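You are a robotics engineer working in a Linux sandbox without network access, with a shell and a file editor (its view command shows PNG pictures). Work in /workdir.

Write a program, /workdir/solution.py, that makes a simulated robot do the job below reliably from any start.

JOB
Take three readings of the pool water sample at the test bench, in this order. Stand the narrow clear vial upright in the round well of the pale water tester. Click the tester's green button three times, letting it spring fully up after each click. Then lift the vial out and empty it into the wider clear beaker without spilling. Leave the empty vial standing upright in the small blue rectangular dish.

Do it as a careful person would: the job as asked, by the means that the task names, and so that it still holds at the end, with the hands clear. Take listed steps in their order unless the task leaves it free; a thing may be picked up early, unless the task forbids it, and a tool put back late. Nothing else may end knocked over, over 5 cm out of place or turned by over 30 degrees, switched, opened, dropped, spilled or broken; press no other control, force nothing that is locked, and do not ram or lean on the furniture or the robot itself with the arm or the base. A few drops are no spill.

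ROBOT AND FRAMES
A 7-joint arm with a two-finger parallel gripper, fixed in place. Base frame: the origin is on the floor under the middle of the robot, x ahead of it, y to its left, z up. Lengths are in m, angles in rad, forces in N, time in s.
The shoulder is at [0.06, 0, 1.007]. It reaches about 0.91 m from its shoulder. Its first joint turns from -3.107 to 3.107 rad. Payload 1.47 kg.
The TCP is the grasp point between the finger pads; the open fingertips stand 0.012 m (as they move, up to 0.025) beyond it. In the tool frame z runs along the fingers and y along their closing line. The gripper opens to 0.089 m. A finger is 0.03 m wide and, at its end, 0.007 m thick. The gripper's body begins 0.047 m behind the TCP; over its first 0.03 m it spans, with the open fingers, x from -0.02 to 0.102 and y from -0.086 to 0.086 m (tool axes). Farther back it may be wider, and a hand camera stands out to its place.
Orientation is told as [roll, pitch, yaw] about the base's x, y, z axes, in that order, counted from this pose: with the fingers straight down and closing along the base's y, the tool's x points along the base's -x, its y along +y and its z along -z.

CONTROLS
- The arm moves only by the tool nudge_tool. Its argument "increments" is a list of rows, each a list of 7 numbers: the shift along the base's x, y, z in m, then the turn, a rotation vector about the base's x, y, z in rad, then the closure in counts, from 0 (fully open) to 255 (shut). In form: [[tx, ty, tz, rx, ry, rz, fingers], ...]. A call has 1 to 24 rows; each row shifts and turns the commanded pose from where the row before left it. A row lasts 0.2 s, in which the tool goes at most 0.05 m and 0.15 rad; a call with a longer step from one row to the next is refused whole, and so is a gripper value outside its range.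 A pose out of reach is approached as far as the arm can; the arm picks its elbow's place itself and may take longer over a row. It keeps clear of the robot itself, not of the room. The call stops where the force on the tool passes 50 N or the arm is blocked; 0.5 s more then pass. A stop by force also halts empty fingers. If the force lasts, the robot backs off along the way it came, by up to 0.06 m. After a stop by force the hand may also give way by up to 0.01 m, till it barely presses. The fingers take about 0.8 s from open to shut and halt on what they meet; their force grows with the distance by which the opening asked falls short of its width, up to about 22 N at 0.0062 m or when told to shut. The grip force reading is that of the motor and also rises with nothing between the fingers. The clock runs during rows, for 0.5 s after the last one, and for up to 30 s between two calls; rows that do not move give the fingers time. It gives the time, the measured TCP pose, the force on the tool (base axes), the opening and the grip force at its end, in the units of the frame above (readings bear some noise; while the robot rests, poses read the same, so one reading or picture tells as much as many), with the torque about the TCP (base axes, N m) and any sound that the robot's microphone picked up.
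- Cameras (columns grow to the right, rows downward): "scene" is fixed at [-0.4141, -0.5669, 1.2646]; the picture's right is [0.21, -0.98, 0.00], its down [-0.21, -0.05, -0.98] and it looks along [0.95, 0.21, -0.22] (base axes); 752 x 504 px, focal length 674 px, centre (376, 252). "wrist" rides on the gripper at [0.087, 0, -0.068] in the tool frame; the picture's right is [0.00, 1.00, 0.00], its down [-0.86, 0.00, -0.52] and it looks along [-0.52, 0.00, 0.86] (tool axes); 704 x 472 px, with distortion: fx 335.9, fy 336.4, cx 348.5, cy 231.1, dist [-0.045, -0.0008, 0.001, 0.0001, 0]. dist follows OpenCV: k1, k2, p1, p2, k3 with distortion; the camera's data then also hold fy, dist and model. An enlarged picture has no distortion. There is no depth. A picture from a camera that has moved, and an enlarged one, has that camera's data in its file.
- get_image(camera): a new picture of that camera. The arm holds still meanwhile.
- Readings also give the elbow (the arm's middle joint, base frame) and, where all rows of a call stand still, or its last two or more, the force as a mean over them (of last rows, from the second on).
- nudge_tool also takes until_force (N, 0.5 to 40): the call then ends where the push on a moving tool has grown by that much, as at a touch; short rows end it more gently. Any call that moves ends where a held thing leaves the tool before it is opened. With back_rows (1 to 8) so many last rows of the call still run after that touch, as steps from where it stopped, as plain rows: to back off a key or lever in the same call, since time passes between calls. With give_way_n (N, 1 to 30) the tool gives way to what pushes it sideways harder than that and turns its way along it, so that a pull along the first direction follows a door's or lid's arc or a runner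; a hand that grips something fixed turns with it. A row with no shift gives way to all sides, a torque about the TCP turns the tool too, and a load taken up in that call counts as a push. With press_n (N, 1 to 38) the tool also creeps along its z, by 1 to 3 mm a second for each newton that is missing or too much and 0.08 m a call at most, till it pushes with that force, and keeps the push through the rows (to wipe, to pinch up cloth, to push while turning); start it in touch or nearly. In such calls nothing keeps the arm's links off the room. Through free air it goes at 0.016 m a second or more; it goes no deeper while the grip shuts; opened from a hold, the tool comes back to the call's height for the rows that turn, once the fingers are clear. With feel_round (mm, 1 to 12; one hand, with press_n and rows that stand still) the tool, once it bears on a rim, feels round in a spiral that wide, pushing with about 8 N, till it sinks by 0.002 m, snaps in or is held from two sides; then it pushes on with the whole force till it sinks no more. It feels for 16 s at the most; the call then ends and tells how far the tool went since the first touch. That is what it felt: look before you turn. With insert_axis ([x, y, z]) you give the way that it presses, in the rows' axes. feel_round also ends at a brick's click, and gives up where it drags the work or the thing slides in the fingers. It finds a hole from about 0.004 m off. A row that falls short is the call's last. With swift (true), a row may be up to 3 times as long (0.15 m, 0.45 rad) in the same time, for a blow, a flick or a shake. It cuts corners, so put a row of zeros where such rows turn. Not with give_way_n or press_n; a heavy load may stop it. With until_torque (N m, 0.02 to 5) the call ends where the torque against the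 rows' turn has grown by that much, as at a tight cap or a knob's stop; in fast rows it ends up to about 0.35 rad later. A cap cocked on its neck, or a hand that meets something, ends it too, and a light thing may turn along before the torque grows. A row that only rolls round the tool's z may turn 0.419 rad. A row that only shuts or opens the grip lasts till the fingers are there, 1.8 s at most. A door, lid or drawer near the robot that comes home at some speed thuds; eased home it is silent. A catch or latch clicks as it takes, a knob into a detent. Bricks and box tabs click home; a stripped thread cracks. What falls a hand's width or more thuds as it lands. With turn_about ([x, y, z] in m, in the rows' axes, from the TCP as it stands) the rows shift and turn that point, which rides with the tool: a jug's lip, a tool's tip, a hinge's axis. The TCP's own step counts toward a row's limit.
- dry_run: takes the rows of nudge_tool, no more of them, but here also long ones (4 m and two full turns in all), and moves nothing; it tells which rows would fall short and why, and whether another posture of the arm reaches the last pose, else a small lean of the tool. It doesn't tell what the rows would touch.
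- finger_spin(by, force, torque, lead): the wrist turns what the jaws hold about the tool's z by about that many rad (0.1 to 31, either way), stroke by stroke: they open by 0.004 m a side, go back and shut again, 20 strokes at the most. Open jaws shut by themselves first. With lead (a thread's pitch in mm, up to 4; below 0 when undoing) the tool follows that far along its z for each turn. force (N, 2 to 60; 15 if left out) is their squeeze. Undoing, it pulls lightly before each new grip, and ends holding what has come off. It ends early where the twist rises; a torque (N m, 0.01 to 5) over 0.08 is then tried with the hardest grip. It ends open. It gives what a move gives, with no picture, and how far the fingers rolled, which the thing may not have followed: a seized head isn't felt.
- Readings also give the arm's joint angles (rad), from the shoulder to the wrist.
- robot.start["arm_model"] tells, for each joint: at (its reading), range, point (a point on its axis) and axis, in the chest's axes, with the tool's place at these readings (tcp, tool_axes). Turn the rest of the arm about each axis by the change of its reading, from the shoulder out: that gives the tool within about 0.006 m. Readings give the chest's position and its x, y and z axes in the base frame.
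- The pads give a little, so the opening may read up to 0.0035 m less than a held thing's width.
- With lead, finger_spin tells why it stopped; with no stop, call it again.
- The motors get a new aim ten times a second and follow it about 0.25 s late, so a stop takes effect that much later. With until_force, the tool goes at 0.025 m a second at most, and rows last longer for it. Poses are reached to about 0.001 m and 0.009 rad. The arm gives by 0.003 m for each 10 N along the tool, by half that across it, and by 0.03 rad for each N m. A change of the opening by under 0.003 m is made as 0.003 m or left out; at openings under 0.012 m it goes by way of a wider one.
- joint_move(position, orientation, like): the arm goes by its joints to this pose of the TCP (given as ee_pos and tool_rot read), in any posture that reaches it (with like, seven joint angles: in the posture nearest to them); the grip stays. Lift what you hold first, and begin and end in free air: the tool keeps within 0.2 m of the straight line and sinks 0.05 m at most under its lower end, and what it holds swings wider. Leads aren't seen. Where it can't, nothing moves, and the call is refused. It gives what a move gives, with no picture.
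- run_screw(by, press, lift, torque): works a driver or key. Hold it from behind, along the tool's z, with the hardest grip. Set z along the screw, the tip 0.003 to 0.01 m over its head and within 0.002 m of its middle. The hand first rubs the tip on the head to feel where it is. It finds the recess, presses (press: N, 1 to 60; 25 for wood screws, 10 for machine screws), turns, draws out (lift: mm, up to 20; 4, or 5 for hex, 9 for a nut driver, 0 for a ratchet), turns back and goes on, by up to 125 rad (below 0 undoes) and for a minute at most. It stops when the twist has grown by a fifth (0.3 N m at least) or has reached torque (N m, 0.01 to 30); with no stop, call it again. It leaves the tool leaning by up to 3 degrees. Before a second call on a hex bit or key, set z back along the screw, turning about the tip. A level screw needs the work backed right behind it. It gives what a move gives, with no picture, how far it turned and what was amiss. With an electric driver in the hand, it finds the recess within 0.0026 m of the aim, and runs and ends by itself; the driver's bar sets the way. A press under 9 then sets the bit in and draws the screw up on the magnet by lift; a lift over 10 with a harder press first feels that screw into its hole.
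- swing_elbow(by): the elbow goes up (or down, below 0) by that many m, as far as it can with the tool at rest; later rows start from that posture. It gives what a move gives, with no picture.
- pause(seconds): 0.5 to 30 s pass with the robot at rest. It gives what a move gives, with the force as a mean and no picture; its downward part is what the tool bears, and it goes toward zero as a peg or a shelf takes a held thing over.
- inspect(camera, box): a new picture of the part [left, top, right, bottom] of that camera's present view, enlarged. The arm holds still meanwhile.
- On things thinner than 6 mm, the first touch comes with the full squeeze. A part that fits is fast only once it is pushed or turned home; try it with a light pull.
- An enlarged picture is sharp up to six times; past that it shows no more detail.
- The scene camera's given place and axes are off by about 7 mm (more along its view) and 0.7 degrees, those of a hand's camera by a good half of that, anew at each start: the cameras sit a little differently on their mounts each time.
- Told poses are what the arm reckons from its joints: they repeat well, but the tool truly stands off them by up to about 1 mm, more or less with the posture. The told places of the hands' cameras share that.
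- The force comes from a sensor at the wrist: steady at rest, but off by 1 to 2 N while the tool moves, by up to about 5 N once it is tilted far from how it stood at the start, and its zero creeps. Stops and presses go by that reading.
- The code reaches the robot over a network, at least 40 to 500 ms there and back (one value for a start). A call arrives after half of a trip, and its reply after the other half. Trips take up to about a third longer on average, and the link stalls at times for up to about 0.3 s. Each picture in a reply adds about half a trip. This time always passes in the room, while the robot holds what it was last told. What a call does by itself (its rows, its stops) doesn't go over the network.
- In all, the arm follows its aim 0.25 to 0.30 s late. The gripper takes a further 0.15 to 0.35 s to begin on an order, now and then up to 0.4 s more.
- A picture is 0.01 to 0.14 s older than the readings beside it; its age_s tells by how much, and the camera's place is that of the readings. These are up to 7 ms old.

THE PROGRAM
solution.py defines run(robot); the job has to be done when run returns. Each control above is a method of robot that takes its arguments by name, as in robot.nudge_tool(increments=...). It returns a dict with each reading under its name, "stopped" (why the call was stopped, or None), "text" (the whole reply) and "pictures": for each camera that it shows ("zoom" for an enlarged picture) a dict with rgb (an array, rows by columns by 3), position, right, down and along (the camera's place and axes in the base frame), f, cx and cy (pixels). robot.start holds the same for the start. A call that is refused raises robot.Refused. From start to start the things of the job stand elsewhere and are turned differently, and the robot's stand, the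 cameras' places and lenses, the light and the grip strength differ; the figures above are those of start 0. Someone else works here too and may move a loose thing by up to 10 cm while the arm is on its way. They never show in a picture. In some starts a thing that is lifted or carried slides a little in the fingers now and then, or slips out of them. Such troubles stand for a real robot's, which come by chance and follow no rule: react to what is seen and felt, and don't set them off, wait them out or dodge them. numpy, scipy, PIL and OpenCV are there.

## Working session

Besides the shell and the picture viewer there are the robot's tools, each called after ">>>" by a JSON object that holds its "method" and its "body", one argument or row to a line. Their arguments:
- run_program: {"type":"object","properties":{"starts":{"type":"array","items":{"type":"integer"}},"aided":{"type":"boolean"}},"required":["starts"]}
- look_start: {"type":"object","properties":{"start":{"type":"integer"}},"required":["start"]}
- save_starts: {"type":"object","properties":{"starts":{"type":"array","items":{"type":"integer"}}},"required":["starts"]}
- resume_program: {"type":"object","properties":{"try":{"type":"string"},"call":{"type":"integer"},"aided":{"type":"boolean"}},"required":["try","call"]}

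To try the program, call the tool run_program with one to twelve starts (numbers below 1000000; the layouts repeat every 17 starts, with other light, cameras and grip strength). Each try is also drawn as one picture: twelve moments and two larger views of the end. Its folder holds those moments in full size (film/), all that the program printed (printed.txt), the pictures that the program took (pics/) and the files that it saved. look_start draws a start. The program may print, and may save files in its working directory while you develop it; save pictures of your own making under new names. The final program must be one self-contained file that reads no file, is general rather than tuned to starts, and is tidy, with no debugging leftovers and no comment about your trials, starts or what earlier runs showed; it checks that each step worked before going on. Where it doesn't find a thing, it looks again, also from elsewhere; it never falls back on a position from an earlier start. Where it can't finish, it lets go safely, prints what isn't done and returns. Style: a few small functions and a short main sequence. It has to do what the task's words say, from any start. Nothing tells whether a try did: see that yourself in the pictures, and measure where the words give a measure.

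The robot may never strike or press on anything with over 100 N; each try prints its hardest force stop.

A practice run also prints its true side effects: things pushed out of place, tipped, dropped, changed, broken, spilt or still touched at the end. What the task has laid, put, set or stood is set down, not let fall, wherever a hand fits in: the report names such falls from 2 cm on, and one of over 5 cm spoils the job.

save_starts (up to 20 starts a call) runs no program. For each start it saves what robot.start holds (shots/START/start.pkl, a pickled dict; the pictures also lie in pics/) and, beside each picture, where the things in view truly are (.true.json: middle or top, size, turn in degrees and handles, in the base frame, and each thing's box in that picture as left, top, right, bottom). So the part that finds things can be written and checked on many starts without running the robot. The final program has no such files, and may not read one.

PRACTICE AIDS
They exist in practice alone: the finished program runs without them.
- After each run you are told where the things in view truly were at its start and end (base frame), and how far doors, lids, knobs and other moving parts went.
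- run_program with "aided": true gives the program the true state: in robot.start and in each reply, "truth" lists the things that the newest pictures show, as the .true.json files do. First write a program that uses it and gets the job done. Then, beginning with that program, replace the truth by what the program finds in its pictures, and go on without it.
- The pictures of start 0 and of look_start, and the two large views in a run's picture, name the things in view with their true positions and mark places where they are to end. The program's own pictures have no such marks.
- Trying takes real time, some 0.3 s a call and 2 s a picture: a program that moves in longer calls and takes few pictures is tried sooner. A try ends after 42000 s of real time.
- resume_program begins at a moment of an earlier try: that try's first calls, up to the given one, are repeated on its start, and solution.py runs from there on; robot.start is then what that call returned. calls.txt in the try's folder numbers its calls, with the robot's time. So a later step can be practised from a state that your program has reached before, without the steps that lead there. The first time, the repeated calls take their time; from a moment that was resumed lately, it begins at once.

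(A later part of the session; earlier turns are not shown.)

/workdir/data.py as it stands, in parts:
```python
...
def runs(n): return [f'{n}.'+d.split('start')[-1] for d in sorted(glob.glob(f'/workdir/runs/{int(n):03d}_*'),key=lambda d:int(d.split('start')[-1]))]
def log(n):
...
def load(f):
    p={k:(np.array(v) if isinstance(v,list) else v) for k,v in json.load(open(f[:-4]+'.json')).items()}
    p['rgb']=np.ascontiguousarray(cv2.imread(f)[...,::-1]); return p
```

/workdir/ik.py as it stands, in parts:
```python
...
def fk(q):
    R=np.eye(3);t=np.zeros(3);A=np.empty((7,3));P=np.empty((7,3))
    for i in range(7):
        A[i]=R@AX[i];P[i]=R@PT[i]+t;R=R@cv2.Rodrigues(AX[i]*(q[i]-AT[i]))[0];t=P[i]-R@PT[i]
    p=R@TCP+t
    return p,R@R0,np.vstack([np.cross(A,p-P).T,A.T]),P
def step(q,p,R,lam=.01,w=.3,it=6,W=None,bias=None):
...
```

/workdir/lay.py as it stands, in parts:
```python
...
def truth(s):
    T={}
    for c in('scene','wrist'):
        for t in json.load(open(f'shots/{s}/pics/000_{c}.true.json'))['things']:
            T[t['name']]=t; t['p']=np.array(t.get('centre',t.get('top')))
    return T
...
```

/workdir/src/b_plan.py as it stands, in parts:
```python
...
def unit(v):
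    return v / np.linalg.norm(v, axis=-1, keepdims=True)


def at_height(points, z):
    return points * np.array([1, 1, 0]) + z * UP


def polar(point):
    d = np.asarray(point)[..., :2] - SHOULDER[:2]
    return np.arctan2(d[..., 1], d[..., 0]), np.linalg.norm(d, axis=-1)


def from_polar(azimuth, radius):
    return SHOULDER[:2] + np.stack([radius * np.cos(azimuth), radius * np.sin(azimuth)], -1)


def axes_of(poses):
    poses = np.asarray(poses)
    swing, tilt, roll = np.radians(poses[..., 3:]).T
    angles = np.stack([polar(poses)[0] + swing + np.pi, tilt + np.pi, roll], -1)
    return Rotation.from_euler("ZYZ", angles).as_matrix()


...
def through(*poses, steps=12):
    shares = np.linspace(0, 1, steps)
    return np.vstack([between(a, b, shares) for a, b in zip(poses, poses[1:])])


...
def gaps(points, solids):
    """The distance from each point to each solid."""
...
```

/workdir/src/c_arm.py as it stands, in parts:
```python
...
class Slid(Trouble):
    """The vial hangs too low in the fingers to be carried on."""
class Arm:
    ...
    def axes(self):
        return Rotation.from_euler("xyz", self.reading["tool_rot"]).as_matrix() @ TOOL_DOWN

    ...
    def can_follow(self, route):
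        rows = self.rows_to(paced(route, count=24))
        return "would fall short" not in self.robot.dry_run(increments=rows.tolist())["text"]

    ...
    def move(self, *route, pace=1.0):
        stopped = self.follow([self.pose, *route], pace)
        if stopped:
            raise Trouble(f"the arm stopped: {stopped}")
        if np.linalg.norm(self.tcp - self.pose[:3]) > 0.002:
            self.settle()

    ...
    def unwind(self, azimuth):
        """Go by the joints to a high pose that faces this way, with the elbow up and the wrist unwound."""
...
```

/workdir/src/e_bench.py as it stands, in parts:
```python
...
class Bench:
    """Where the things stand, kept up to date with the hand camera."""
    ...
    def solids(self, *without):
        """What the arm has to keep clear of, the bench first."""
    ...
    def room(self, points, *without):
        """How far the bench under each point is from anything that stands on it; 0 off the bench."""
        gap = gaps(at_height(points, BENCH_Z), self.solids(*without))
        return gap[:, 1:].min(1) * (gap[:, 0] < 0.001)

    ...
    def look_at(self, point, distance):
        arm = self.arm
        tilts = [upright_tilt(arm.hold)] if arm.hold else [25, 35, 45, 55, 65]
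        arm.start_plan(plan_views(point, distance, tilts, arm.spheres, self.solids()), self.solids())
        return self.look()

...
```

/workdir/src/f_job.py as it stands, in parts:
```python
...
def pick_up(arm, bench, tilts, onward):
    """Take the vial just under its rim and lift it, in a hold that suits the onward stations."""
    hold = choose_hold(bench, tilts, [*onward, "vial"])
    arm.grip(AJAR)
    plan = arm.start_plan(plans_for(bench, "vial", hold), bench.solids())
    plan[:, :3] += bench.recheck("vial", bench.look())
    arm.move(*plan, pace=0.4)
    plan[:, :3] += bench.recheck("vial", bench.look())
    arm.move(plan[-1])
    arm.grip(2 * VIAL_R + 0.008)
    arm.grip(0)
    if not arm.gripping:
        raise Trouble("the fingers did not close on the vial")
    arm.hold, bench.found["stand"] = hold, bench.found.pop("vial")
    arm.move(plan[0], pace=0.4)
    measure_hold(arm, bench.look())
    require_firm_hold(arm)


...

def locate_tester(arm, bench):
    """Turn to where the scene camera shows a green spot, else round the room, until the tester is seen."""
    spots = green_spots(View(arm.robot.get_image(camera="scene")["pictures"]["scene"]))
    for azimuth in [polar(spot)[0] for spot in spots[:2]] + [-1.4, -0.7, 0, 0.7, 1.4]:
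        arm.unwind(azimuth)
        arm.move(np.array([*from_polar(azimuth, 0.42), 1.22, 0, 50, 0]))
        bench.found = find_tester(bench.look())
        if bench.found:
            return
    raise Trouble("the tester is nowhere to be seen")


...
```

```bash
cd /workdir && cat src/d_see.py src/e_bench.py; cat ik.py; cat t12.py; cat src/y_stress.py; cat src/z_rec.py; cat build.sh
```

```text
# ---------------------------------------------------------------- seeing

class View:
    """A picture with its camera."""

    def __init__(self, picture):
        self.rgb = np.asarray(picture["rgb"], np.float32)
        self.axes = np.array([picture["right"], picture["down"], picture["along"]])
        self.eye = np.array(picture["position"])
        self.focal = np.array([picture["f"], picture.get("fy", picture["f"])])
        self.middle = np.array([picture["cx"], picture["cy"]]) - 0.5
        self.bend = picture.get("dist", (0, 0))[:2]
        self.clear = np.ones(self.rgb.shape[:2], np.float32)

    def correct(self, shift, gains):
        """Move the camera along its own axes and take out its colour cast."""
        self.eye += shift @ self.axes
        self.rgb *= gains

    def pixels(self, points):
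        """Where the points show in the picture; far outside it where they do not."""
        local = (points - self.eye) @ self.axes.T
        flat = local[..., :2] / np.maximum(local[..., 2:], 1e-3)
        r2 = np.minimum(np.sum(flat ** 2, -1, keepdims=True), 4)
        return flat * (1 + self.bend[0] * r2 + self.bend[1] * r2 ** 2) * self.focal + self.middle

    def hide(self, points, radii):
        """Leave out what these spheres cover."""
        depths = (points - self.eye) @ self.axes[2]
        for pixel, radius, depth in zip(self.pixels(points), radii, depths):
            if depth > 0.065:
                cv2.circle(self.clear, (int(pixel[0]), int(pixel[1])), int(self.focal[0] * radius / depth), 0, -1)

    def plan(self, centre, half, step):
        """The picture laid out on the level plane round the centre, and where that is in sight."""
        ticks = np.arange(-round(half / step), round(half / step) + 1) * step
        grid = np.stack([*np.meshgrid(ticks, ticks), np.zeros((len(ticks),) * 2)], -1) + centre
        at = self.pixels(grid).astype(np.float32)
        rgb = cv2.remap(self.rgb, at, None, cv2.INTER_LINEAR, borderMode=cv2.BORDER_REPLICATE)
        return grid, rgb, cv2.erode(cv2.remap(self.clear, at, None, cv2.INTER_NEAREST), None)


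def edge_field(rgb):
    """The direction of the edges as a doubled angle, of length 1 where they stand out of the grain."""
    smooth = cv2.GaussianBlur(rgb, (0, 0), 0.8)
    gx, gy = cv2.Scharr(smooth, -1, 1, 0), cv2.Scharr(smooth, -1, 0, 1)
    xx, yy, xy = (cv2.GaussianBlur(part.sum(2), (0, 0), 0.6) for part in (gx * gx, gy * gy, gx * gy))
    strength = xx + yy + 4 * np.percentile(xx + yy, 40) + 1500
    return (xx - yy) / strength, 2 * xy / strength


def is_green(rgb):
    return rgb[..., 1] > 1.2 * np.maximum(rgb[..., 0], rgb[..., 2]) + 5


def is_blue(rgb):
    return rgb[..., 2] > 1.22 * rgb[..., 0] + 2


def is_bluish(rgb):
    return (rgb[..., 2] > 1.1 * rgb[..., 0]) & (rgb[..., 2] < 1.55 * rgb[..., 0])


def is_lit(rgb):
    return rgb[..., 0] > 36


def is_dark(rgb):
    return rgb[..., 0] < 100


# A level rim at height z: a circle, or a box of half sides `half` grown by the radius, round a tint.
Outline = namedtuple("Outline", "z radius wall half tint", defaults=(0.0, (0, 0), None))
Match = namedtuple("Match", "score point yaw")
OUTLINES = {
    "button": Outline(BUTTON_Z, BUTTON_R, tint=is_green),
    "well": Outline(WELL_RIM_Z, 0.0252, 0.002),
    "battery": Outline(BATTERY_TOP_Z, 0.004, 0.0, (0.07, 0.05), is_dark),
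    "beaker": Outline(BEAKER_RIM_Z, 0.0387, 0.001, tint=is_bluish),
    "dish": Outline(DISH_RIM_Z, 0.0095, 0.001, (0.03, 0.02), is_blue),
    "vial": Outline(BENCH_Z + VIAL_H, 0.0194, 0.0012, tint=is_lit),
    "bore": Outline(BENCH_Z, 0.0186),
}
LEAST_SCORE = {"battery": 0.42, "beaker": 0.55, "dish": 0.5, "vial": 0.63}


def outline_kernel(outline, yaw, step):
    """Weights along the outline, and the doubled angle of its normal there."""
    size = int((np.hypot(*outline.half) + outline.radius + outline.wall) / step) + 4
    x, y = np.meshgrid(*[np.arange(-size, size + 1) * step] * 2)
    sides = abs(np.stack([x * np.cos(yaw) + y * np.sin(yaw), y * np.cos(yaw) - x * np.sin(yaw)], -1))
    gap = np.linalg.norm(np.maximum(sides - outline.half, 0), axis=2) - outline.radius
    weight = np.exp(-((abs(gap) - outline.wall / 2) / max(0.0006, step)) ** 2)
    return weight / weight.sum(), 2 * np.arctan2(*np.gradient(gap))


def find_outline(view, name, centre, reach, allowed=None):
    """The best match within reach of the centre, at its height; it scores the share of it that shows."""
    outline = OUTLINES[name]
    step = np.clip(np.linalg.norm(view.eye - centre) / view.focal[0], 0.0003, 0.001)
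    step = max(step, reach / (130 if any(outline.half) else 280))
    grid, rgb, seen = view.plan(centre, reach + outline.radius + np.hypot(*outline.half) + 0.005, step)
    cos, sin = edge_field(rgb) * seen
    yaws = np.radians(np.arange(0, 180, 5)) if any(outline.half) else [0]
    fits = []
    for yaw in yaws:
        weight, angle = outline_kernel(outline, yaw, step)
        fit = cv2.filter2D(cos, -1, weight * np.cos(angle)) + cv2.filter2D(sin, -1, weight * np.sin(angle))
        fits.append(fit / np.maximum(cv2.filter2D(seen, -1, weight), 0.8))
    score = np.max(fits, 0) * (np.linalg.norm(grid - centre, axis=2) <= reach)
    if outline.tint:
        size = int(1.3 * (outline.radius + outline.half[1]) / step) | 1
        score *= cv2.blur(outline.tint(rgb) * seen, (size, size)) > 0.3
    if allowed:
        likely = score > 0.3
        score[likely] *= allowed(grid[likely])
    row, column = np.unravel_index(np.argmax(score), score.shape)
    near = np.linalg.norm(grid - grid[row, column], axis=2) < 0.003
    point = np.average(grid[near], 0, np.maximum(score[near] - 0.85 * score[row, column], 1e-9))
    return Match(score[row, column], point, yaws[np.argmax([fit[row, column] for fit in fits])])


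def best_match(matches):
    return max(matches, key=lambda match: match.score)


def green_spots(view):
    """Rough places of the green spots that could be the button, those on the palest ground first."""
    green = is_green(cv2.GaussianBlur(view.rgb, (0, 0), 1)).astype(np.uint8)
    _, labels, stats, middles = cv2.connectedComponentsWithStats(green)
    spots = []
    for label in 1 + np.flatnonzero(stats[1:, cv2.CC_STAT_AREA] > 15):
        ray = np.append((middles[label] - view.middle) / view.focal, 1) @ view.axes
        depth = (BUTTON_Z - view.eye[2]) / min(ray[2], -1e-3)
        point = view.eye + depth * ray
        width = stats[label, 2:4].max() * depth / view.focal[0]
        if 0.3 < polar(point)[1] < 0.95 and 1.3 < width / BUTTON_R < 3.5:
            spot = (labels == label).astype(np.uint8)
            around = cv2.dilate(spot, None, iterations=5) > cv2.dilate(spot, None, iterations=2)
            spots.append((np.percentile(view.rgb[around].min(1), 30), point))
    return [point for _, point in best_first(spots)]


def find_tester(view):
    """The matches of the button and the well by name; none unless both show."""
    for spot in green_spots(view):
        button = find_outline(view, "button", spot, 0.02)
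        well = find_outline(view, "well", at_height(button.point, WELL_RIM_Z), BUTTON_TO_WELL + 0.008,
                            lambda points: np.linalg.norm(points - button.point, axis=1) > BUTTON_TO_WELL - 0.008)
        if min(button.score, well.score) > 0.55:
            return {"button": button, "well": well}
    return {}


def find_hold(view, tcp, axes, hold):
    """How the vial sits in the fingers, judged from its rim and bore, and whether water shows in it."""
    frame = np.column_stack([np.cross((0, 1, 0), hold.axis), (0, 1, 0), hold.axis])
    view = copy(view)
    view.eye, view.axes = ((view.eye - tcp) @ axes - hold.mouth) @ frame, view.axes @ axes @ frame
    view.clear = np.ones_like(view.clear)
    rim = best_match(find_outline(view, "vial", rise * UP, 0.014) for rise in np.arange(-0.035, 0.008, 0.001))
    if rim.score < 0.5:
        return hold, False
    bore = best_match(find_outline(view, "bore", rim.point - depth * UP, 0.4 * depth)
                      for depth in np.arange(VIAL_H, 0.035, -0.003))
    mouth = (hold.mouth + frame @ rim.point) * (1, 0, 1)
    axis = unit(frame @ (rim.point - bore.point) * (1, 0, 1)) if bore.score > 0.55 else hold.axis
    return Hold(mouth, axis), bore.score > 0.75 and rim.point[2] - bore.point[2] < VIAL_H - 0.012


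def fingertips(views):
    """Where the tips of the two open fingers show, from views with changing backgrounds."""
    grey = np.percentile([view.rgb.mean(2) for view in views], 70, axis=0)
    tips = []
    for left in (120, 410):
        part = grey[250:390, left:left + 170]
        dark = part < (np.percentile(part, 10) + np.median(part[:25])) / 2
        _, labels, stats, _ = cv2.connectedComponentsWithStats(dark.astype(np.uint8))
        rows, columns = np.nonzero(labels == 1 + np.argmax(stats[1:, cv2.CC_STAT_AREA]))
        tips.append((columns[:600].mean() + left, rows[:600].mean() + 250))
    return np.array(tips)


def camera_shift(views):
    """How far the hand camera sits off its told place, judged by where the open fingers show."""
    view = views[0]
    rays = (fingertips(views) - view.middle) / view.focal
    rays /= 1 + view.bend[0] * np.sum(rays ** 2, 1, keepdims=True)
    depth = FINGERTIP_SPAN / np.linalg.norm(rays[1] - rays[0])
    return FINGERTIP_MIDDLE - depth * np.append(rays.mean(0), 1)


# ---------------------------------------------------------------- knowing the bench

class Bench:
    """Where the things stand, kept up to date with the hand camera."""

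    def __init__(self, arm):
        self.arm, self.found = arm, {}
        self.shift, self.gains = np.zeros(3), np.ones(3)

    @property
    def yaw(self):
        x, y, _ = self.found["well"].point - self.found["button"].point
        return np.arctan2(y, x)

    def at(self, x, y):
        """The point of the bench top with these bench coordinates."""
        return at_height(self.found["well"].point, BENCH_Z) + Rotation.from_euler("z", self.yaw).apply((x, y, 0))

    def solids(self, *without):
        """What the arm has to keep clear of, the bench first."""
        boxes = np.array(FITTINGS if "tester" in without else FITTINGS + TESTER)
        solids = [solid(self.at(*(low + high)[:2] / 2), (high - low) / 2, low[2], high[2], yaw=self.yaw)
                  for low, high in boxes]
        for name in self.found.keys() - without:
            _, point, yaw = self.found[name]
            solids += [solid(point, half, BENCH_Z, point[2] + rise, radius, yaw)
                       for half, radius, rise in BODIES.get(name, [])]
        return solids

    def room(self, points, *without):
        """How far the bench under each point is from anything that stands on it; 0 off the bench."""
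        gap = gaps(at_height(points, BENCH_Z), self.solids(*without))
        return gap[:, 1:].min(1) * (gap[:, 0] < 0.001)

    def look(self):
        self.arm.settle()
        view = View(self.arm.robot.get_image(camera="wrist")["pictures"]["wrist"])
        view.correct(self.shift, self.gains)
        spheres = self.arm.spheres
        view.hide(self.arm.tcp + spheres[:, :3] @ self.arm.axes.T, spheres[:, 3])
        return view

    def look_at(self, point, distance):
        arm = self.arm
        tilts = [upright_tilt(arm.hold)] if arm.hold else [25, 35, 45, 55, 65]
        arm.start_plan(plan_views(point, distance, tilts, arm.spheres, self.solids()), self.solids())
        return self.look()

    def match(self, view, name, centre, reach):
        """The best match of a loose thing at a place where it can stand."""
        needed = OUTLINES[name].radius + OUTLINES[name].half[1] - 0.006
        matches = [find_outline(view, name, centre, reach, lambda points: self.room(points, name, "vial") > needed)]
        if name == "vial":
            matches.append(find_outline(view, name, at_height(self.found["well"].point, MOUTH_Z["well"]), 0.008))
        return best_match(matches)

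    def search(self, views, aims):
        """Look in the views for the loose things whose places are not known."""
        for name, least in LEAST_SCORE.items():
            if name not in self.found and not (name == "vial" and self.arm.hold):
                match = best_match(self.match(view, name, at_height(aim, OUTLINES[name].z), 0.3)
                                   for view, aim in zip(views, aims))
                if match.score > least:
                    self.found[name] = match

    def place(self, name):
        """Where the thing's rim is; one that is missing is looked for from place after place."""
        aims = [self.at(x, y) for x, y in product((-0.22, -0.04, 0.14), (-0.33, -0.11, 0.11, 0.33))]
        if name not in self.found:
            self.search([self.look()], [self.arm.tcp])
        while name not in self.found:
            if not aims:
                raise Trouble(f"the {name} is nowhere to be seen")
            aim = aims.pop(np.argmin(np.linalg.norm(aims - self.arm.tcp, axis=1)))
            self.search([self.look_at(aim, 0.33)], [aim])
        return self.found[name].point

    def mouth_at(self, name):
        """Where the vial's mouth is when it stands at the named place."""
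        place = self.place(name)
        return at_height(place, MOUTH_Z.get(name, place[2]))

    def nearest_stand(self):
        """The mouth's place if the vial is stood where it last stood, in the well or on clear bench."""
        grid = product(np.arange(-0.24, 0.13, 0.04), np.arange(-0.4, 0.41, 0.04))
        spots = np.array([self.at(x, y) + VIAL_H * UP for x, y in grid])
        clear = (self.room(spots) > 0.07) & (abs(polar(spots)[1] - 0.63) < 0.18)
        if "dish" in self.found:
            clear &= np.linalg.norm(spots - self.mouth_at("dish"), axis=1) > 0.09
        return min([self.mouth_at("stand"), self.mouth_at("well"), *spots[clear]],
                   key=lambda spot: np.linalg.norm((spot - self.arm.tcp)[:2]))

    def recheck(self, name, view):
        """See that the thing is still in its place and nothing has been moved; returns how far it is off."""
        shifts = {}
        for other in [other for other in ("beaker", "dish", "vial") if other in self.found]:
            match = self.match(view, other, self.found[other].point, 0.11)
            if match.score > (LEAST_SCORE[name] if other == name else 0.8):
                shifts[other] = match.point - self.found[other].point
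                self.found[other] = match
        if name not in shifts:
            self.found.pop(name, None)
            raise Trouble(f"the {name} is not where it should be")
        for other, shift in shifts.items():
            if np.linalg.norm(shift) > 0.012:
                raise Trouble(f"the {other} has been moved")
        return shifts[name]
import numpy as np,pickle,cv2
M=pickle.load(open('/workdir/shots/6/start.pkl','rb'))['arm_model']
AX=np.array(M['axis']);AX/=np.linalg.norm(AX,axis=1,keepdims=True);PT=np.array(M['point'])+[0,0,1.007];AT=np.array(M['at']);RG=np.array(M['range']);TCP=np.array(M['tcp'])+[0,0,1.007];R0=np.array(M['tool_axes']).T
def fk(q):
    R=np.eye(3);t=np.zeros(3);A=np.empty((7,3));P=np.empty((7,3))
    for i in range(7):
        A[i]=R@AX[i];P[i]=R@PT[i]+t;R=R@cv2.Rodrigues(AX[i]*(q[i]-AT[i]))[0];t=P[i]-R@PT[i]
    p=R@TCP+t
    return p,R@R0,np.vstack([np.cross(A,p-P).T,A.T]),P
def step(q,p,R,lam=.01,w=.3,it=6,W=None,bias=None):
    for _ in range(it):
        c,C,J,P=fk(q); e=np.r_[p-c,w*cv2.Rodrigues(R@C.T)[0][:,0]]; J[3:]*=w
        if e@e<1e-8: break
        JW=J if W is None else J*W
        dq=JW.T@np.linalg.solve(J@JW.T+lam**2*np.eye(6),e); q=np.clip(q+dq*min(1,.3/abs(dq).max()),RG[:,0],RG[:,1])
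    if bias is not None:
        n=np.linalg.svd(J)[2][-1]; q=q+n*(n@bias(q))
    return q,J,np.linalg.norm(e)
if __name__=='__main__':
    from data import *
    np.set_printoptions(precision=2,suppress=True,linewidth=200)
    D=[]
    for k in(6,8,10,12):
      for n in runs(k):
        last=None
        for e in log(n):
            r=e.get('r',{})
            if 'ee_pos' not in r: continue
            if e['call']=='nudge_tool' and last is not None and not r['stopped'] and np.abs(np.subtract(r['joint angles'],last)).max()>.25: D.append((n,e['n'],np.array(last),np.array(e['kw']['increments']),np.array(r['joint angles'])))
            last=r['joint angles']
    pickle.dump(D,open('v/moves.pkl','wb')); print(len(D))
    def sim(q,rows,**k):
        p,R,_,_=fk(q)
        for r in rows:
            for _ in range(2):
                p=p+r[:3]/2;R=cv2.Rodrigues(r[3:6]/2)[0]@R;q=step(q,p,R,**k)[0]
        return q
    for name,k in [('plain',{}),('lam.03',dict(lam=.03)),('W',dict(W=np.array([.5,.5,.5,.5,1,1,1]))),('mid.003',dict(bias=lambda q:.003*(RG.mean(1)-q))),('mid.01',dict(bias=lambda q:.01*(RG.mean(1)-q))),('mid.03',dict(bias=lambda q:.03*(RG.mean(1)-q)))]:
        E=np.array([np.abs(sim(q,rows,**k)-q1).max() for _,_,q,rows,q1 in D[::2]]); print(name,np.percentile(E,(25,50,75,90,97,100)))
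from solution import *
from lay import truth
np.set_printoptions(precision=3,suppress=True,linewidth=200)
def mk(s):
    T=truth(s); B=Bench(None)
    for k,n in {'vial':'sample vial','beaker':'pool sample beaker','dish':'reagent dish','battery':'golf trolley battery','well':"water tester's well",'button':'test button'}.items():
        if n in T: B.found[k]=Match(1,at_height(T[n]['p'],OUTLINES[k].z),np.radians(T[n].get('yaw',0)))
    return B
if __name__=='__main__':
  for s in range(17):
    B=mk(s); h1=choose_hold(B,(40,30,45,50,55,60),['well','vial']); o=[plans_for(B,k,h1) for k in('vial','well')]
    B.found['vial']=Match(1,at_height(B.place('well'),MOUTH_Z['well']),0)
    h2=choose_hold(B,(50,45,55,60),['dish','beaker','vial']); o+=[plans_for(B,k,h2) for k in('vial','beaker','dish')]
    print(s,round(upright_tilt(h1)),round(upright_tilt(h2)),[(len(x),round(x[0][0]*1e3),round(x[0][1][0,3])) if x else None for x in o],'beaker room %.3f'%margins(o[3][0][1],loaded_spheres(h2),[solid(B.place('beaker'),(0,0),.88,.97,.04)]).min())


_rng = np.random.default_rng()
_done = set()
def _displace(bench, name):
    m = bench.found[name]
    for _ in range(200):
        a = _rng.uniform(0, 6.28); p = m.point + _rng.uniform(.02, .1) * np.array([np.cos(a), np.sin(a), 0])
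        if bench.room(p[None], name)[0] > .05 and .33 < polar(p)[1] < .86: break
    bench.found[name] = m._replace(point=p); print('displace', name, ((p - m.point) * 1e3).round())
def _once(k):
    if k in _done: return False
    _done.add(k); return True
_load, _empty, _park, _firm = load_tester, empty_vial, park_vial, require_firm_hold
_k = _rng.integers(1, 5); _n = [0]; _w = _rng.integers(0, 3)
def load_tester(arm, bench):
    if _once('v'): _displace(bench, 'vial')
    _load(arm, bench)
def empty_vial(arm, bench):
    if not arm.hold: pick_up(arm, bench, (50, 45, 55, 60), ["dish", "beaker"])
    if _once('b'): _displace(bench, 'beaker')
    _empty(arm, bench)
def park_vial(arm, bench):
    if _w == 0 and _once('n'): raise NoWay('forced no way')
    if _once('d'): _displace(bench, 'dish')
    _park(arm, bench)
def require_firm_hold(arm):
    _n[0] += 1
    if _n[0] == _k: raise Slid('forced slid %d' % _k)
    _firm(arm)


_run = run
class _Rec:
    def __init__(s, robot):
        s._r=robot; s.start=robot.start; s.Refused=robot.Refused; s.log=[]; s.tag=''
    def __getattr__(s, name):
        def call(**kw):
            import sys
            f=sys._getframe(1); st=[]; B=None
            while f and len(st)<9:
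                st.append(f.f_code.co_name); B=B or f.f_locals.get('bench'); f=f.f_back
            e=dict(n=len(s.log)+1,call=name,kw=kw,tag=s.tag,stack=st); s.log.append(e)
            if B: e.update(found={k:tuple(m) for k,m in B.found.items()},hold=B.arm.hold and tuple(B.arm.hold),pose=B.arm.pose,shift=B.shift,gains=B.gains)
            r=getattr(s._r,name)(**kw)
            e['r']={k:v for k,v in r.items() if k!='pictures'}
            return r
        return call
def run(robot):
    import pickle,builtins,traceback
    r=_Rec(robot)
    globals()['print']=lambda *a: builtins.print(len(r.log),*[str(x)[:90] for x in a])
    try: _run(r)
    except Exception: builtins.print(traceback.format_exc()[-400:])
    finally: pickle.dump(r.log,open('log.pkl','wb'))
cd /workdir; cat src/a_head.py src/b_plan.py src/c_arm.py src/d_see.py src/e_bench.py src/f_job.py > solution.py
[ "$1" = final ] || cat src/z_rec.py >> solution.py
python -m py_compile solution.py; wc -l solution.py
```

```bash
cd /workdir && sh build.sh final && cat data.py calls.py ed.py mkresume.py u.py && ls runs | tail -40
```

```text
914 solution.py
import pickle,glob,cv2,json,numpy as np
def rundir(n):
    n=str(n).split('.'); return sorted(glob.glob(f'/workdir/runs/{int(n[0]):03d}_start'+(n[1] if len(n)>1 else '*')))[0]
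def runs(n): return [f'{n}.'+d.split('start')[-1] for d in sorted(glob.glob(f'/workdir/runs/{int(n):03d}_*'),key=lambda d:int(d.split('start')[-1]))]
def log(n):
    d=rundir(n); L=pickle.load(open(d+'/log.pkl','rb'))
    fs=sorted((f for f in glob.glob(d+'/pics/*.png') if '/000_' not in f),key=lambda f:int(f.split('/')[-1].split('_')[0])); k=0; last=None; T={}
    for e in L:
        r=e.get('r',{})
        if 'ee_pos' in r: last=r
        for t in r.get('truth',[]): T[t['name']]=dict(t,p=np.array(t.get('centre',t.get('top'))))
        e['T']=dict(T); e['last']=last
        e['lab']=f"{e['n']} {e['call'][:3]} {e['kw'].get('camera','')} {e['tag']} {' '.join(e['stack'][1:4])}"
        if e['call'] in('get_image','inspect') and r: e['file']=fs[k]; k+=1
    return L
def load(f):
    p={k:(np.array(v) if isinstance(v,list) else v) for k,v in json.load(open(f[:-4]+'.json')).items()}
    p['rgb']=np.ascontiguousarray(cv2.imread(f)[...,::-1]); return p
import sys,re
from data import *
np.set_printoptions(precision=3,suppress=True,linewidth=220)
for n in sys.argv[1].split(','):
  for e in log(n):
    r=e.get('r',{}); st=[s for s in e['stack'][1:] if s not in('nudge','follow','attempt','run','<module>','move')][:3]
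    lab=f"{e['n']} {e['call'][:3]} {'<'.join(st)}"
    if len(sys.argv)>3 and not int(sys.argv[3])<=e['n']<=int(sys.argv[4]): continue
    if re.search(sys.argv[2],lab):
        if 'ee_pos' in r: print(lab,r['time_s'],np.array(r['ee_pos']),'F',r['force'],'o',r['opening'],'q',np.round(r['joint angles'],1),r.get('heard') or '',(r.get('stopped') or '')[:60])
        else: print(lab,r.get('text','REFUSED')[:100] if e['call']!='get_image' else '')
def sub(p,*pairs):
    p='/workdir/src/'+p+'.py'; s=open(p).read()
    for a,b in pairs:
        assert s.count(a)==1,(p,a,s.count(a)); s=s.replace(a,b)
    open(p,'w').write(s)
def cut(p,a,b,new):
    p='/workdir/src/'+p+'.py'; s=open(p).read(); i=s.index(a); j=s.index(b,i+1) if b else len(s)
    open(p,'w').write(s[:i]+new+s[j:])
import sys,pickle,os
from data import *
os.system('sh build.sh final')
n,call,pre,steps=sys.argv[1],int(sys.argv[2]),sys.argv[3],sys.argv[4]
L=log(n); e=L[call]; cl=[x for x in L[:call] if x['call']=='nudge_tool'][-1]['kw']['increments'][-1][6]
st=pickle.dumps({k:e[k] for k in('found','hold','pose','shift','gains')})
open('solution.py','a').write(f'''

def run(robot):
    import pickle
    e=pickle.loads({st!r}); arm=Arm(robot); bench=Bench(arm); arm.closure={int(cl)}
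    arm.hold=e['hold'] and Hold(*e['hold']); arm.pose=e['pose']; bench.found={{k:Match(*m) for k,m in e['found'].items()}}; bench.shift=e['shift']; bench.gains=e['gains']
    first=[1]
    def pre(arm,bench):
        if first:
            first.pop(); {pre}
    for s in [pre,{steps}]:
        if not attempt(s,arm,bench): break
'''+open('src/z_rec.py').read())
from data import *
exec(''.join(open(f'/workdir/src/{f}.py').read() for f in('a_head','b_plan','c_arm','d_see','e_bench','f_job')))
np.set_printoptions(precision=4,suppress=True,linewidth=220)
class R:
    start=None
    def get_image(s,camera): return {'pictures':{'wrist':load(s.file)}}
def state(e):
    r=R(); arm=Arm(r); B=Bench(arm); r.file=e.get('file'); arm.reading=e['last']; arm.hold=e['hold'] and Hold(*e['hold']); arm.pose=e['pose']
    B.found={k:Match(*m) for k,m in e['found'].items()}; B.shift=e['shift']; B.gains=e['gains']
    return arm,B,(B.look() if r.file else None)
006_start0
006_start10
006_start12
006_start13
006_start15
006_start2
006_start4
006_start5
006_start6
006_start9
007_start102
007_start105
007_start109
008_start119
008_start120
008_start121
008_start123
008_start124
008_start125
008_start127
008_start128
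009_start124
010_start124
010_start129
010_start130
010_start131
010_start132
010_start133
010_start134
010_start135
011_start124
012_start136
012_start138
012_start140
012_start142
012_start148
012_start149
013_start6
014_start138
015_start138
```

```bash
cd /workdir && cat > t13.py <<'E'
from data import *
from ik import *
np.set_printoptions(precision=2,suppress=True,linewidth=220)
S=[]
for k in (6,7,8,10,12):
  for n in runs(k):
    try: L=log(n)
    except Exception as x: continue
    last=None;run=0
    for e in L:
        r=e.get('r',{})
        if 'ee_pos' not in r: continue
        q=np.array(r['joint angles']); J=fk(q)[2].copy(); J[3:]*=.3; sv=np.linalg.svd(J)[1]
        if e['call']=='pause' and last is not None:
            d=np.linalg.norm(np.subtract(r['ee_pos'],last['ee_pos'])); dq=np.abs(q-last['joint angles']).max()
            run+=1
            S.append((sv[-1],d,run,dq))
            if d>.001: print(n,e['n'],run,'d %.1f'%(d*1e3),'dq %.2f'%dq,'sv %.3f'%sv[-1],q,e['stack'][2:5])
        else: run=0
        last=r
S=np.array(S)
for a,b in zip((0,.01,.02,.03,.04,.05,.06,.08,.1),(.01,.02,.03,.04,.05,.06,.08,.1,1)):
    m=(S[:,0]>=a)&(S[:,0]<b)&(S[:,2]==1); print(a,b,m.sum(),(S[m,1]>.001).sum())
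E
python t13.py
```

```text
10.124 80 1 d 2.4 dq 0.01 sv 0.021 [ 1.07  0.12  0.04  2.19 -0.1  -0.04  0.09] ['pick_up', 'empty_vial', 'attempt']
10.129 46 1 d 1.2 dq 0.00 sv 0.050 [-0.15  0.27  0.41  2.06  0.35  0.15 -0.57] ['set_down', 'load_tester', 'attempt']
10.133 80 1 d 1.1 dq 0.00 sv 0.012 [ 0.75  0.01  0.06  2.32 -0.   -0.06  0.  ] ['pick_up', 'empty_vial', 'attempt']
12.138 47 1 d 1.0 dq 0.01 sv 0.104 [ 1.46 -0.6  -0.84  2.62  0.31  1.   -1.77] ['set_down', 'let_go', 'recover']
12.138 123 1 d 5.0 dq 0.06 sv 0.012 [ 0.77  0.    0.06  2.32  0.12 -0.06 -0.1 ] ['pick_up', 'empty_vial', 'attempt']
12.138 124 2 d 66.1 dq 0.09 sv 0.012 [ 0.77  0.01 -0.03  2.32  0.18 -0.06 -0.17] ['pick_up', 'empty_vial', 'attempt']
12.138 125 3 d 70.6 dq 0.13 sv 0.014 [ 0.75  0.    0.1   2.3   0.22 -0.04 -0.23] ['pick_up', 'empty_vial', 'attempt']
12.138 126 4 d 130.2 dq 0.18 sv 0.021 [ 0.7  -0.03 -0.04  2.27  0.4   0.   -0.4 ] ['pick_up', 'empty_vial', 'attempt']
12.138 127 5 d 11.2 dq 0.02 sv 0.019 [ 0.7  -0.03 -0.05  2.27  0.42 -0.01 -0.42] ['pick_up', 'empty_vial', 'attempt']
12.138 128 6 d 60.4 dq 0.07 sv 0.020 [ 0.71 -0.03  0.02  2.26  0.35 -0.   -0.36] ['pick_up', 'empty_vial', 'attempt']
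12.138 129 7 d 29.0 dq 0.20 sv 0.016 [ 0.66 -0.01  0.07  2.3   0.15 -0.03 -0.16] ['pick_up', 'empty_vial', 'attempt']
12.138 130 8 d 44.7 dq 0.04 sv 0.011 [ 0.64  0.01  0.03  2.33  0.12 -0.07 -0.13] ['pick_up', 'empty_vial', 'attempt']
12.138 131 9 d 72.3 dq 0.10 sv 0.008 [ 0.62  0.02 -0.07  2.34  0.12 -0.09 -0.12] ['pick_up', 'empty_vial', 'attempt']
12.138 132 10 d 43.7 dq 0.20 sv 0.011 [ 0.65  0.01 -0.13  2.32  0.32 -0.07 -0.31] ['pick_up', 'empty_vial', 'attempt']
12.138 133 11 d 34.0 dq 0.10 sv 0.015 [ 0.69 -0.02 -0.13  2.29  0.41 -0.04 -0.41] ['pick_up', 'empty_vial', 'attempt']
12.138 134 12 d 67.1 dq 0.09 sv 0.019 [ 0.7  -0.03 -0.04  2.27  0.42 -0.01 -0.42] ['pick_up', 'empty_vial', 'attempt']
12.140 135 1 d 1.1 dq 0.00 sv 0.072 [ 0.01  1.47  2.16  1.36  1.48 -1.29 -3.06] ['start_plan', 'empty_vial', 'empty_vial']
12.140 300 1 d 1.4 dq 0.00 sv 0.146 [-0.52 -0.57  0.28  2.59  1.    1.4  -2.03] ['carry_to', 'park_vial', 'park_vial']
12.142 79 1 d 1.0 dq 0.00 sv 0.077 [-1.43  0.87  0.24  1.21 -0.47  0.21  0.31] ['pick_up', 'empty_vial', 'attempt']
12.148 160 1 d 1.6 dq 0.01 sv 0.069 [ 1.13  0.64 -0.01  1.63  0.09 -0.   -0.07] ['set_down', 'park_vial', 'park_vial']
0 0.01 1 0
0.01 0.02 24 2
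0.02 0.03 13 1
0.03 0.04 23 0
0.04 0.05 30 0
0.05 0.06 27 1
0.06 0.08 87 3
0.08 0.1 101 0
0.1 1 105 2
```

```bash
cd /workdir && nproc && cat lay.py && cat > sim.py <<'E'
"""Offline kinematic rehearsal of solution.py with an emulated arm and true places."""
import sys,types,builtins
import numpy as np,cv2
from ik import fk,step,RG
from lay import truth
from scipy.spatial.transform import Rotation
np.set_printoptions(precision=2,suppress=True,linewidth=220)
SRC=''.join(open(f'/workdir/src/{f}.py').read() for f in('a_head','b_plan','c_arm','d_see','e_bench','f_job'))
NAMES={'vial':'sample vial','beaker':'pool sample beaker','dish':'reagent dish','battery':'golf trolley battery','well':"water tester's well",'button':'test button'}
def svmin(q):
    J=fk(q)[2].copy(); J[3:]*=.3; return np.linalg.svd(J)[1][-1]
def rehearse(s,seed=None,verbose=False):
    G={}; exec(SRC,G); S=types.SimpleNamespace(**G); rng=np.random.default_rng(seed); msgs=[]
    G['print']=lambda m: msgs.append(m)
    T=truth(s%17); W={k:S.Match(1,S.at_height(T[n]['p'],S.OUTLINES[k].z),np.radians(T[n].get('yaw',0))) for k,n in NAMES.items() if n in T}
    st=dict(rest=(1,),full=(1,),way=(1,),q=np.zeros(7),t=0,water=True,room=(1,),calls=0)
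    class Robot:
        Refused=type('Refused',(Exception,),{})
        def __init__(r):
            r.q=np.array([-0.272,-0.175,-0.424,1.23,-0.082,2.068,2.409]); r.open=.089; r.start=r.read(); r.bench=None
        def read(r,stopped=None):
            p,R,_,_=fk(r.q)
            return {'ee_pos':p,'tool_rot':Rotation.from_matrix(R@S.TOOL_DOWN).as_euler('xyz'),'opening':r.open,'stopped':stopped,'force':[0,0,0],'heard':'click','joint angles':r.q,'elbow':fk(r.q)[3][3]}
        def note(r,key,q):
            f=sys._getframe(2); names=[]
            while f and len(names)<8: names.append(f.f_code.co_name); f=f.f_back
            v=svmin(q)
            if v<st[key][0]: st[key]=(round(v,3),'<'.join([n for n in names if n not in('nudge','follow','move','nudge_tool','attempt','run','rehearse')][:2]))
        def go(r,rows,real):
            q=r.q; p,R,_,_=fk(q)
            for row in np.array(rows):
                if real and (np.linalg.norm(row[:3])>.05 or np.linalg.norm(row[3:6])>.15): raise r.Refused('row too long')
                k=2*int(np.ceil(max(np.linalg.norm(row[:3])/.05,np.linalg.norm(row[3:6])/.15,.1)))
                for _ in range(k):
                    p=p+row[:3]/k;R=cv2.Rodrigues(row[3:6]/k)[0]@R;q,_,e=step(q,p,R,lam=.03)
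                for _ in range(5):
                    if e>.0005: q,_,e=step(q,p,R,lam=.01)
                if real:
                    st['t']+=.2
                    if r.bench.found:
                        st['q']=np.maximum(st['q'],abs(q)); r.note('full' if r.bench.arm.hold and st['water'] else 'way',q)
                        P=fk(q)[3]; g=S.gaps(np.array([P[3]+(P[5]-P[3])*x for x in(0,.3,.6,1)]),r.bench.solids('vial')).min()-.055
                        if g<st['room'][0]: st['room']=(round(g,3),)
                if e>.004: return q,'fell short'
            return q,None
        def nudge_tool(r,increments,until_force=None):
            st['calls']+=1
            if until_force: increments=[x for x,z in zip(increments,np.cumsum(np.array(increments)[::-1,2])[::-1]) if z<-.007] or [[0]*6+[255]]
            r.q,why=r.go(increments,True); c=increments[-1][6]
            if r.bench.found: r.note('rest',r.q)
            r.open=.04 if c==255 and (r.bench.arm.hold or fk(r.q)[0][2]<.975 and r.open>.03) else .089*(1-c/255)
            return r.read(why or (until_force and 'touch'))
        def dry_run(r,increments): return {'text':'would fall short' if r.go(increments,False)[1] else ''}
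        def pause(r,seconds):
            if seconds>1: st['water']=False
            return r.read()
        def swing_elbow(r,by):
            p,R,_,_=fk(r.q)
            for _ in range(200):
                n=np.linalg.svd(fk(r.q)[2])[2][-1]; c=[step(r.q+k*.04*n,p,R)[0] for k in(0,1,-1)]; i=np.argmax([fk(x)[3][3][2]-1e-5*(j>0) for j,x in enumerate(c)])
                if not i: break
                r.q=c[i]
            return r.read()
        def joint_move(r,position,orientation,like):
            q=np.array(like,float)
            for _ in range(8): q=step(q,np.array(position),Rotation.from_euler('xyz',orientation).as_matrix()@S.TOOL_DOWN)[0]
            r.q=q; return r.read()
    robot=Robot()
    class V:
        def plan(v,*a): return None,np.array([[[0,0,255.]]]),None
    def locate_tester(arm,bench):
        robot.bench=bench; az=S.polar(W['button'].point)[0]; arm.unwind(az); arm.move(np.array([*S.from_polar(az,.42),1.22,0,50,0])); bench.found={k:W[k] for k in('button','well')}
    def survey(arm,bench):
        for (x,y),d in zip(((-0.03,0),(-0.13,-0.22),(0.14,-0.22),(0.14,0.22),(-0.13,0.22)),(.3,.42,.42,.42,.42)): bench.look_at(bench.at(x,y),d)
        bench.found=dict(W)
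        if seed is not None:
            for name in rng.permutation(['vial','beaker','dish']):
                m=bench.found[name]
                for _ in range(200):
                    a=rng.uniform(0,6.28); p=m.point+rng.uniform(.02,.1)*np.array([np.cos(a),np.sin(a),0])
                    if bench.room(p[None],name)[0]>.055 and .33<S.polar(p)[1]<.87 and (name=='dish' or np.linalg.norm((p-W['dish'].point)[:2])>.08): bench.found[name]=m._replace(point=p); break
                break
    G['locate_tester'],G['survey']=locate_tester,survey
    S.Bench.look=lambda b: V(); S.Bench.recheck=lambda b,n,v: np.zeros(3); G['measure_hold']=lambda a,v: False
    cnt=[0]; slid=rng.integers(1,7) if seed is not None else 0
    def firm(arm):
        cnt[0]+=1
        if cnt[0]==slid: raise S.Slid('forced %d'%slid)
    G['require_firm_hold']=firm
    G['run'](robot)
    return f"{s} {seed} t{st['t']:.0f} rest{st['rest']} full{st['full']} way{st['way'][0]} room{st['room'][0]} q357 {st['q'][[2,4,6]]} {[m[:40] for m in msgs]}".replace('np.float64',''),st,msgs
def one(a): return rehearse(*a)
if __name__=='__main__':
    from multiprocessing import Pool
    n=int(sys.argv[1]) if len(sys.argv)>1 else 0
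    with Pool() as P: R=P.map(one,[(s,s if n else None) for s in range(n or 17)],1)
    for line,st,m in R:
        if not n or len([x for x in m if 'forced' not in x])>1 or m[-1]!='Done.': print(line)
    for k in('rest','full','way','room'): print(k,np.percentile([st[k][0] for _,st,_ in R],(0,5,25,50))*1e3)
    print('q',np.percentile([st['q'] for _,st,_ in R],(50,95),axis=0),'done',sum(m[-1]=='Done.' for *_,m in R),len(R))
E
export OMP_NUM_THREADS=1 OPENBLAS_NUM_THREADS=1; time python sim.py
```

```text
2
import pickle,json,sys,numpy as np
np.set_printoptions(precision=3,suppress=True,linewidth=200)
def truth(s):
    T={}
    for c in('scene','wrist'):
        for t in json.load(open(f'shots/{s}/pics/000_{c}.true.json'))['things']:
            T[t['name']]=t; t['p']=np.array(t.get('centre',t.get('top')))
    return T
if __name__=='__main__':
  for s in range(17):
    T=truth(s); w=T["water tester's well"]['p'][:2]; b=T['test button']['p'][:2]
    a=np.radians(T["water tester's well"]['yaw']+90); u=np.array([np.cos(a),np.sin(a)]); v=np.array([-u[1],u[0]]); B=np.array([u,v])
    sh=np.array([.06,0])
    d=pickle.load(open(f'shots/{s}/start.pkl','rb'))
    print(s,'sh',B@(sh-w),'tcp',B@(np.array(d['ee_pos'][:2])-w),'well r %.2f'%np.linalg.norm(w-sh),*[f"{n[-5:]} {B@(T[n]['p'][:2]-w)} r={np.linalg.norm(T[n]['p'][:2]-sh):.2f}" for n in('sample vial','pool sample beaker','reagent dish')])
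    if s==10:
        for n,t in T.items(): print('     ',n,B@(t['p'][:2]-w),t['p'][2],[ (B@(np.array(h[:2])-w),h[2]) for h in t.get('handles',[])][:1])
0 None t95 rest((0.052), 'empty_vial<one') full((0.052), 'empty_vial') way0.052 room0.098 q357 [0.61 1.21 2.03] ['Done.']
1 None t96 rest((0.009), 'start_plan<look_at') full((0.01), 'pick_up<empty_vial') way0.009 room0.106 q357 [0.55 1.53 1.61] ['Done.']
2 None t97 rest((0.012), 'start_plan<pick_up') full((0.007), 'pick_up<empty_vial') way0.007 room0.126 q357 [0.83 1.48 1.91] ['Done.']
3 None t94 rest((0.008), 'start_plan<pick_up') full((0.004), 'start_plan<empty_vial') way0.002 room0.104 q357 [2.97 1.71 1.87] ['Done.']
4 None t98 rest((0.019), 'pick_up<empty_vial') full((0.017), 'pick_up<empty_vial') way0.017 room0.096 q357 [0.5  1.32 2.06] ['Done.']
5 None t93 rest((0.021), 'start_plan<pick_up') full((0.02), 'pick_up<empty_vial') way0.02 room0.111 q357 [0.47 1.18 1.4 ] ['Done.']
6 None t96 rest((0.007), 'set_down<park_vial') full((0.06), 'empty_vial') way0.004 room0.12 q357 [1.03 1.41 1.66] ['Done.']
7 None t95 rest((0.045), 'pick_up<empty_vial') full((0.045), 'pick_up<empty_vial') way0.045 room0.093 q357 [0.56 1.55 1.66] ['Done.']
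8 None t94 rest((0.009), 'pick_up<empty_vial') full((0.001), 'start_plan<empty_vial') way0.0 room0.08 q357 [0.97 1.39 1.98] ['Done.']
9 None t97 rest((0.014), 'start_plan<look_at') full((0.058), 'pick_up<empty_vial') way0.014 room0.078 q357 [0.88 1.31 1.69] ['Done.']
10 None t99 rest((0.026), 'grip<pick_up') full((0.026), 'pick_up<empty_vial') way0.026 room0.073 q357 [0.75 1.24 1.54] ['Done.']
11 None t95 rest((0.016), 'pick_up<empty_vial') full((0.012), 'pick_up<empty_vial') way0.012 room0.117 q357 [1.28 1.72 1.67] ['Done.']
12 None t92 rest((0.024), 'start_plan<look_at') full((0.044), 'pick_up<empty_vial') way0.024 room0.074 q357 [0.2  0.92 1.97] ['Done.']
13 None t94 rest((0.013), 'pick_up<empty_vial') full((0.013), 'pick_up<empty_vial') way0.007 room0.074 q357 [1.17 0.45 1.74] ['Done.']
14 None t94 rest((0.004), 'set_down<park_vial') full((0.007), 'pick_up<empty_vial') way0.003 room0.092 q357 [1.13 1.3  1.59] ['Done.']
15 None t97 rest((0.031), 'grip<pick_up') full((0.031), 'pick_up<empty_vial') way0.031 room0.16 q357 [0.82 1.53 2.04] ['Done.']
16 None t97 rest((0.018), 'grip<pick_up') full((0.019), 'pick_up<load_tester') way0.018 room0.124 q357 [1.43 1.96 2.02] ['Done.']
rest [ 4.   6.4  9.  16. ]
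full [ 1.   3.4 10.  19. ]
way [ 0.   1.6  7.  14. ]
room [73.  73.8 80.  98. ]
q [[1.43 0.86 0.83 2.57 1.39 1.26 1.74]
 [1.89 1.04 1.74 2.74 1.77 1.41 2.04]] done 17 17
real	0m19.827s
user	0m36.829s
sys	0m0.075s
```

```bash
cd /workdir && cat > t14.py <<'E'
from solution import *
from ik import fk,step
from sim import svmin
from scipy.optimize import minimize
rng=np.random.default_rng(0); D=[]
for _ in range(1500):
    pose=np.array([*from_polar(0,rng.uniform(.4,.8)),rng.uniform(.94,1.25),rng.choice([0,0,6,12,18,24,36]),rng.uniform(15,70),0])
    q=np.array([0,0,0,1.8,0,.8,0]); a=np.array([*from_polar(0,.42),1.22,0,25,0]); b=a.copy(); b[3]=pose[3]
    for p in through(a,b,pose,steps=10): q,_,e=step(q,p[:3],axes_of(p),lam=.02)
    if e<.003: D.append([*pose,svmin(q)])
D=np.array(D); np.save('v/sv.npy',D)
al=axes_of(D[:,:6])[:,:,2]; lift=unit(UP-al*al[:,2:])
def meas(x): return np.linalg.norm(D[:,:3]-x[0]*al+x[1]*lift-SHOULDER-x[2]*UP,axis=1)
m=D[:,6]<.06
x=minimize(lambda x:np.sum((meas(x)[m]*x[3]-D[m,6])**2),[.62,.12,.293,.3]).x; print(x.round(4).tolist())
M=meas(x)
for a in np.arange(0,.24,.02):
    k=(M>a)&(M<a+.02); print('%.2f'%a,k.sum(),k.any() and np.percentile(D[k,6],(0,10,50,100))*1e3)
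E
python t14.py
```

```text
[-0.7356, -1.0847, 0.4962, 0.023]
0.00 0 False
0.02 0 False
0.04 0 False
0.06 0 False
0.08 0 False
0.10 0 False
0.12 0 False
0.14 0 False
0.16 0 False
0.18 0 False
0.20 0 False
0.22 0 False
```

```bash
cd /workdir && cat > t15.py <<'E'
from solution import *
from scipy.optimize import minimize
np.set_printoptions(precision=0,suppress=True)
D=np.load('v/sv.npy')
al=axes_of(D[:,:6])[:,:,2]; lift=unit(UP-al*al[:,2:])
def meas(x): return np.linalg.norm(D[:,:3]-x[0]*al-x[1]*lift-SHOULDER-x[2]*UP-x[4]*unit(at_height(al,0)),axis=1)
m=D[:,6]<.045
x=minimize(lambda x:np.sum((meas(x)[m]*x[3]-D[m,6])**2),[.59,.15,.293,.3,.05]).x
for x in (x,[.5895,.1535,.293,.3,.0525]):
  M=meas(x);print(np.round(x,4).tolist())
  for a in np.arange(0,.24,.02):
    k=(M>a)&(M<a+.02); print('%.2f'%a,k.sum(),k.any() and np.percentile(D[k,6],(0,10,50,100))*1e3)
for sw in (0,6,12,18,24,36): print(sw,np.percentile(D[D[:,3]==sw,6],(0,2,10,50))*1e3)
np.set_printoptions(precision=3,suppress=True)
print(np.c_[D,M][(D[:,6]<.025)&(M>.12)][:20])
E
python t15.py
```

```text
[-0.1648, 1.6724, 0.3117, 0.0188, 0.0221]
0.00 0 False
0.02 0 False
0.04 0 False
0.06 0 False
0.08 0 False
0.10 0 False
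0.12 0 False
0.14 0 False
0.16 0 False
0.18 0 False
0.20 0 False
0.22 0 False
[0.5895, 0.1535, 0.293, 0.3, 0.0525]
0.00 4 [17. 19. 24. 26.]
0.02 10 [10. 12. 20. 29.]
0.04 8 [21. 23. 39. 48.]
0.06 25 [ 3. 12. 32. 49.]
0.08 36 [13. 23. 47. 73.]
0.10 44 [17. 31. 57. 95.]
0.12 59 [ 21.  37.  57. 111.]
0.14 66 [ 23.  33.  64. 109.]
0.16 52 [ 27.  42.  67. 113.]
0.18 77 [ 16.  44.  75. 130.]
0.20 67 [ 34.  51.  75. 140.]
0.22 99 [ 25.  53.  87. 141.]
0 [ 1. 15. 33. 76.]
6 [16. 22. 36. 78.]
12 [ 3. 23. 41. 74.]
18 [ 0. 23. 48. 85.]
24 [ 2. 29. 63. 89.]
36 [ 30.  52.  71. 101.]
[[ 0.586  0.     0.997  6.    63.405  0.     0.025  0.223]
 [ 0.737  0.     1.223 12.    24.848  0.     0.003  0.473]
 [ 0.724  0.     0.966  6.    55.476  0.     0.023  0.148]
 [ 0.566  0.     0.942  6.    54.664  0.     0.016  0.193]
 [ 0.761  0.     1.094 24.    15.21   0.     0.018  0.516]
 [ 0.834  0.     1.152  6.    35.202  0.     0.019  0.361]
 [ 0.803  0.     1.082 24.    21.939  0.     0.002  0.484]
 [ 0.804  0.     1.176 24.    34.121  0.     0.011  0.445]
 [ 0.597  0.     0.992  0.    54.73   0.     0.023  0.127]
 [ 0.858  0.     0.99  12.    25.968  0.     0.015  0.401]
 [ 0.745  0.     1.193 12.    22.456  0.     0.007  0.476]
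 [ 0.726  0.     1.185 12.    18.562  0.     0.016  0.496]
 [ 0.795  0.     1.182  0.    30.903  0.     0.022  0.396]
 [ 0.732  0.     1.207 18.    22.003  0.     0.     0.5  ]
 [ 0.788  0.     1.209 18.    33.585  0.     0.006  0.43 ]
 [ 0.738  0.     0.967  6.    52.585  0.     0.021  0.134]
 [ 0.626  0.     1.065 12.    57.45   0.     0.024  0.149]
 [ 0.765  0.     1.202 18.    29.392  0.     0.023  0.449]
 [ 0.781  0.     1.08  18.    16.647  0.     0.009  0.491]
 [ 0.816  0.     1.158 18.    32.762  0.     0.008  0.419]]
```

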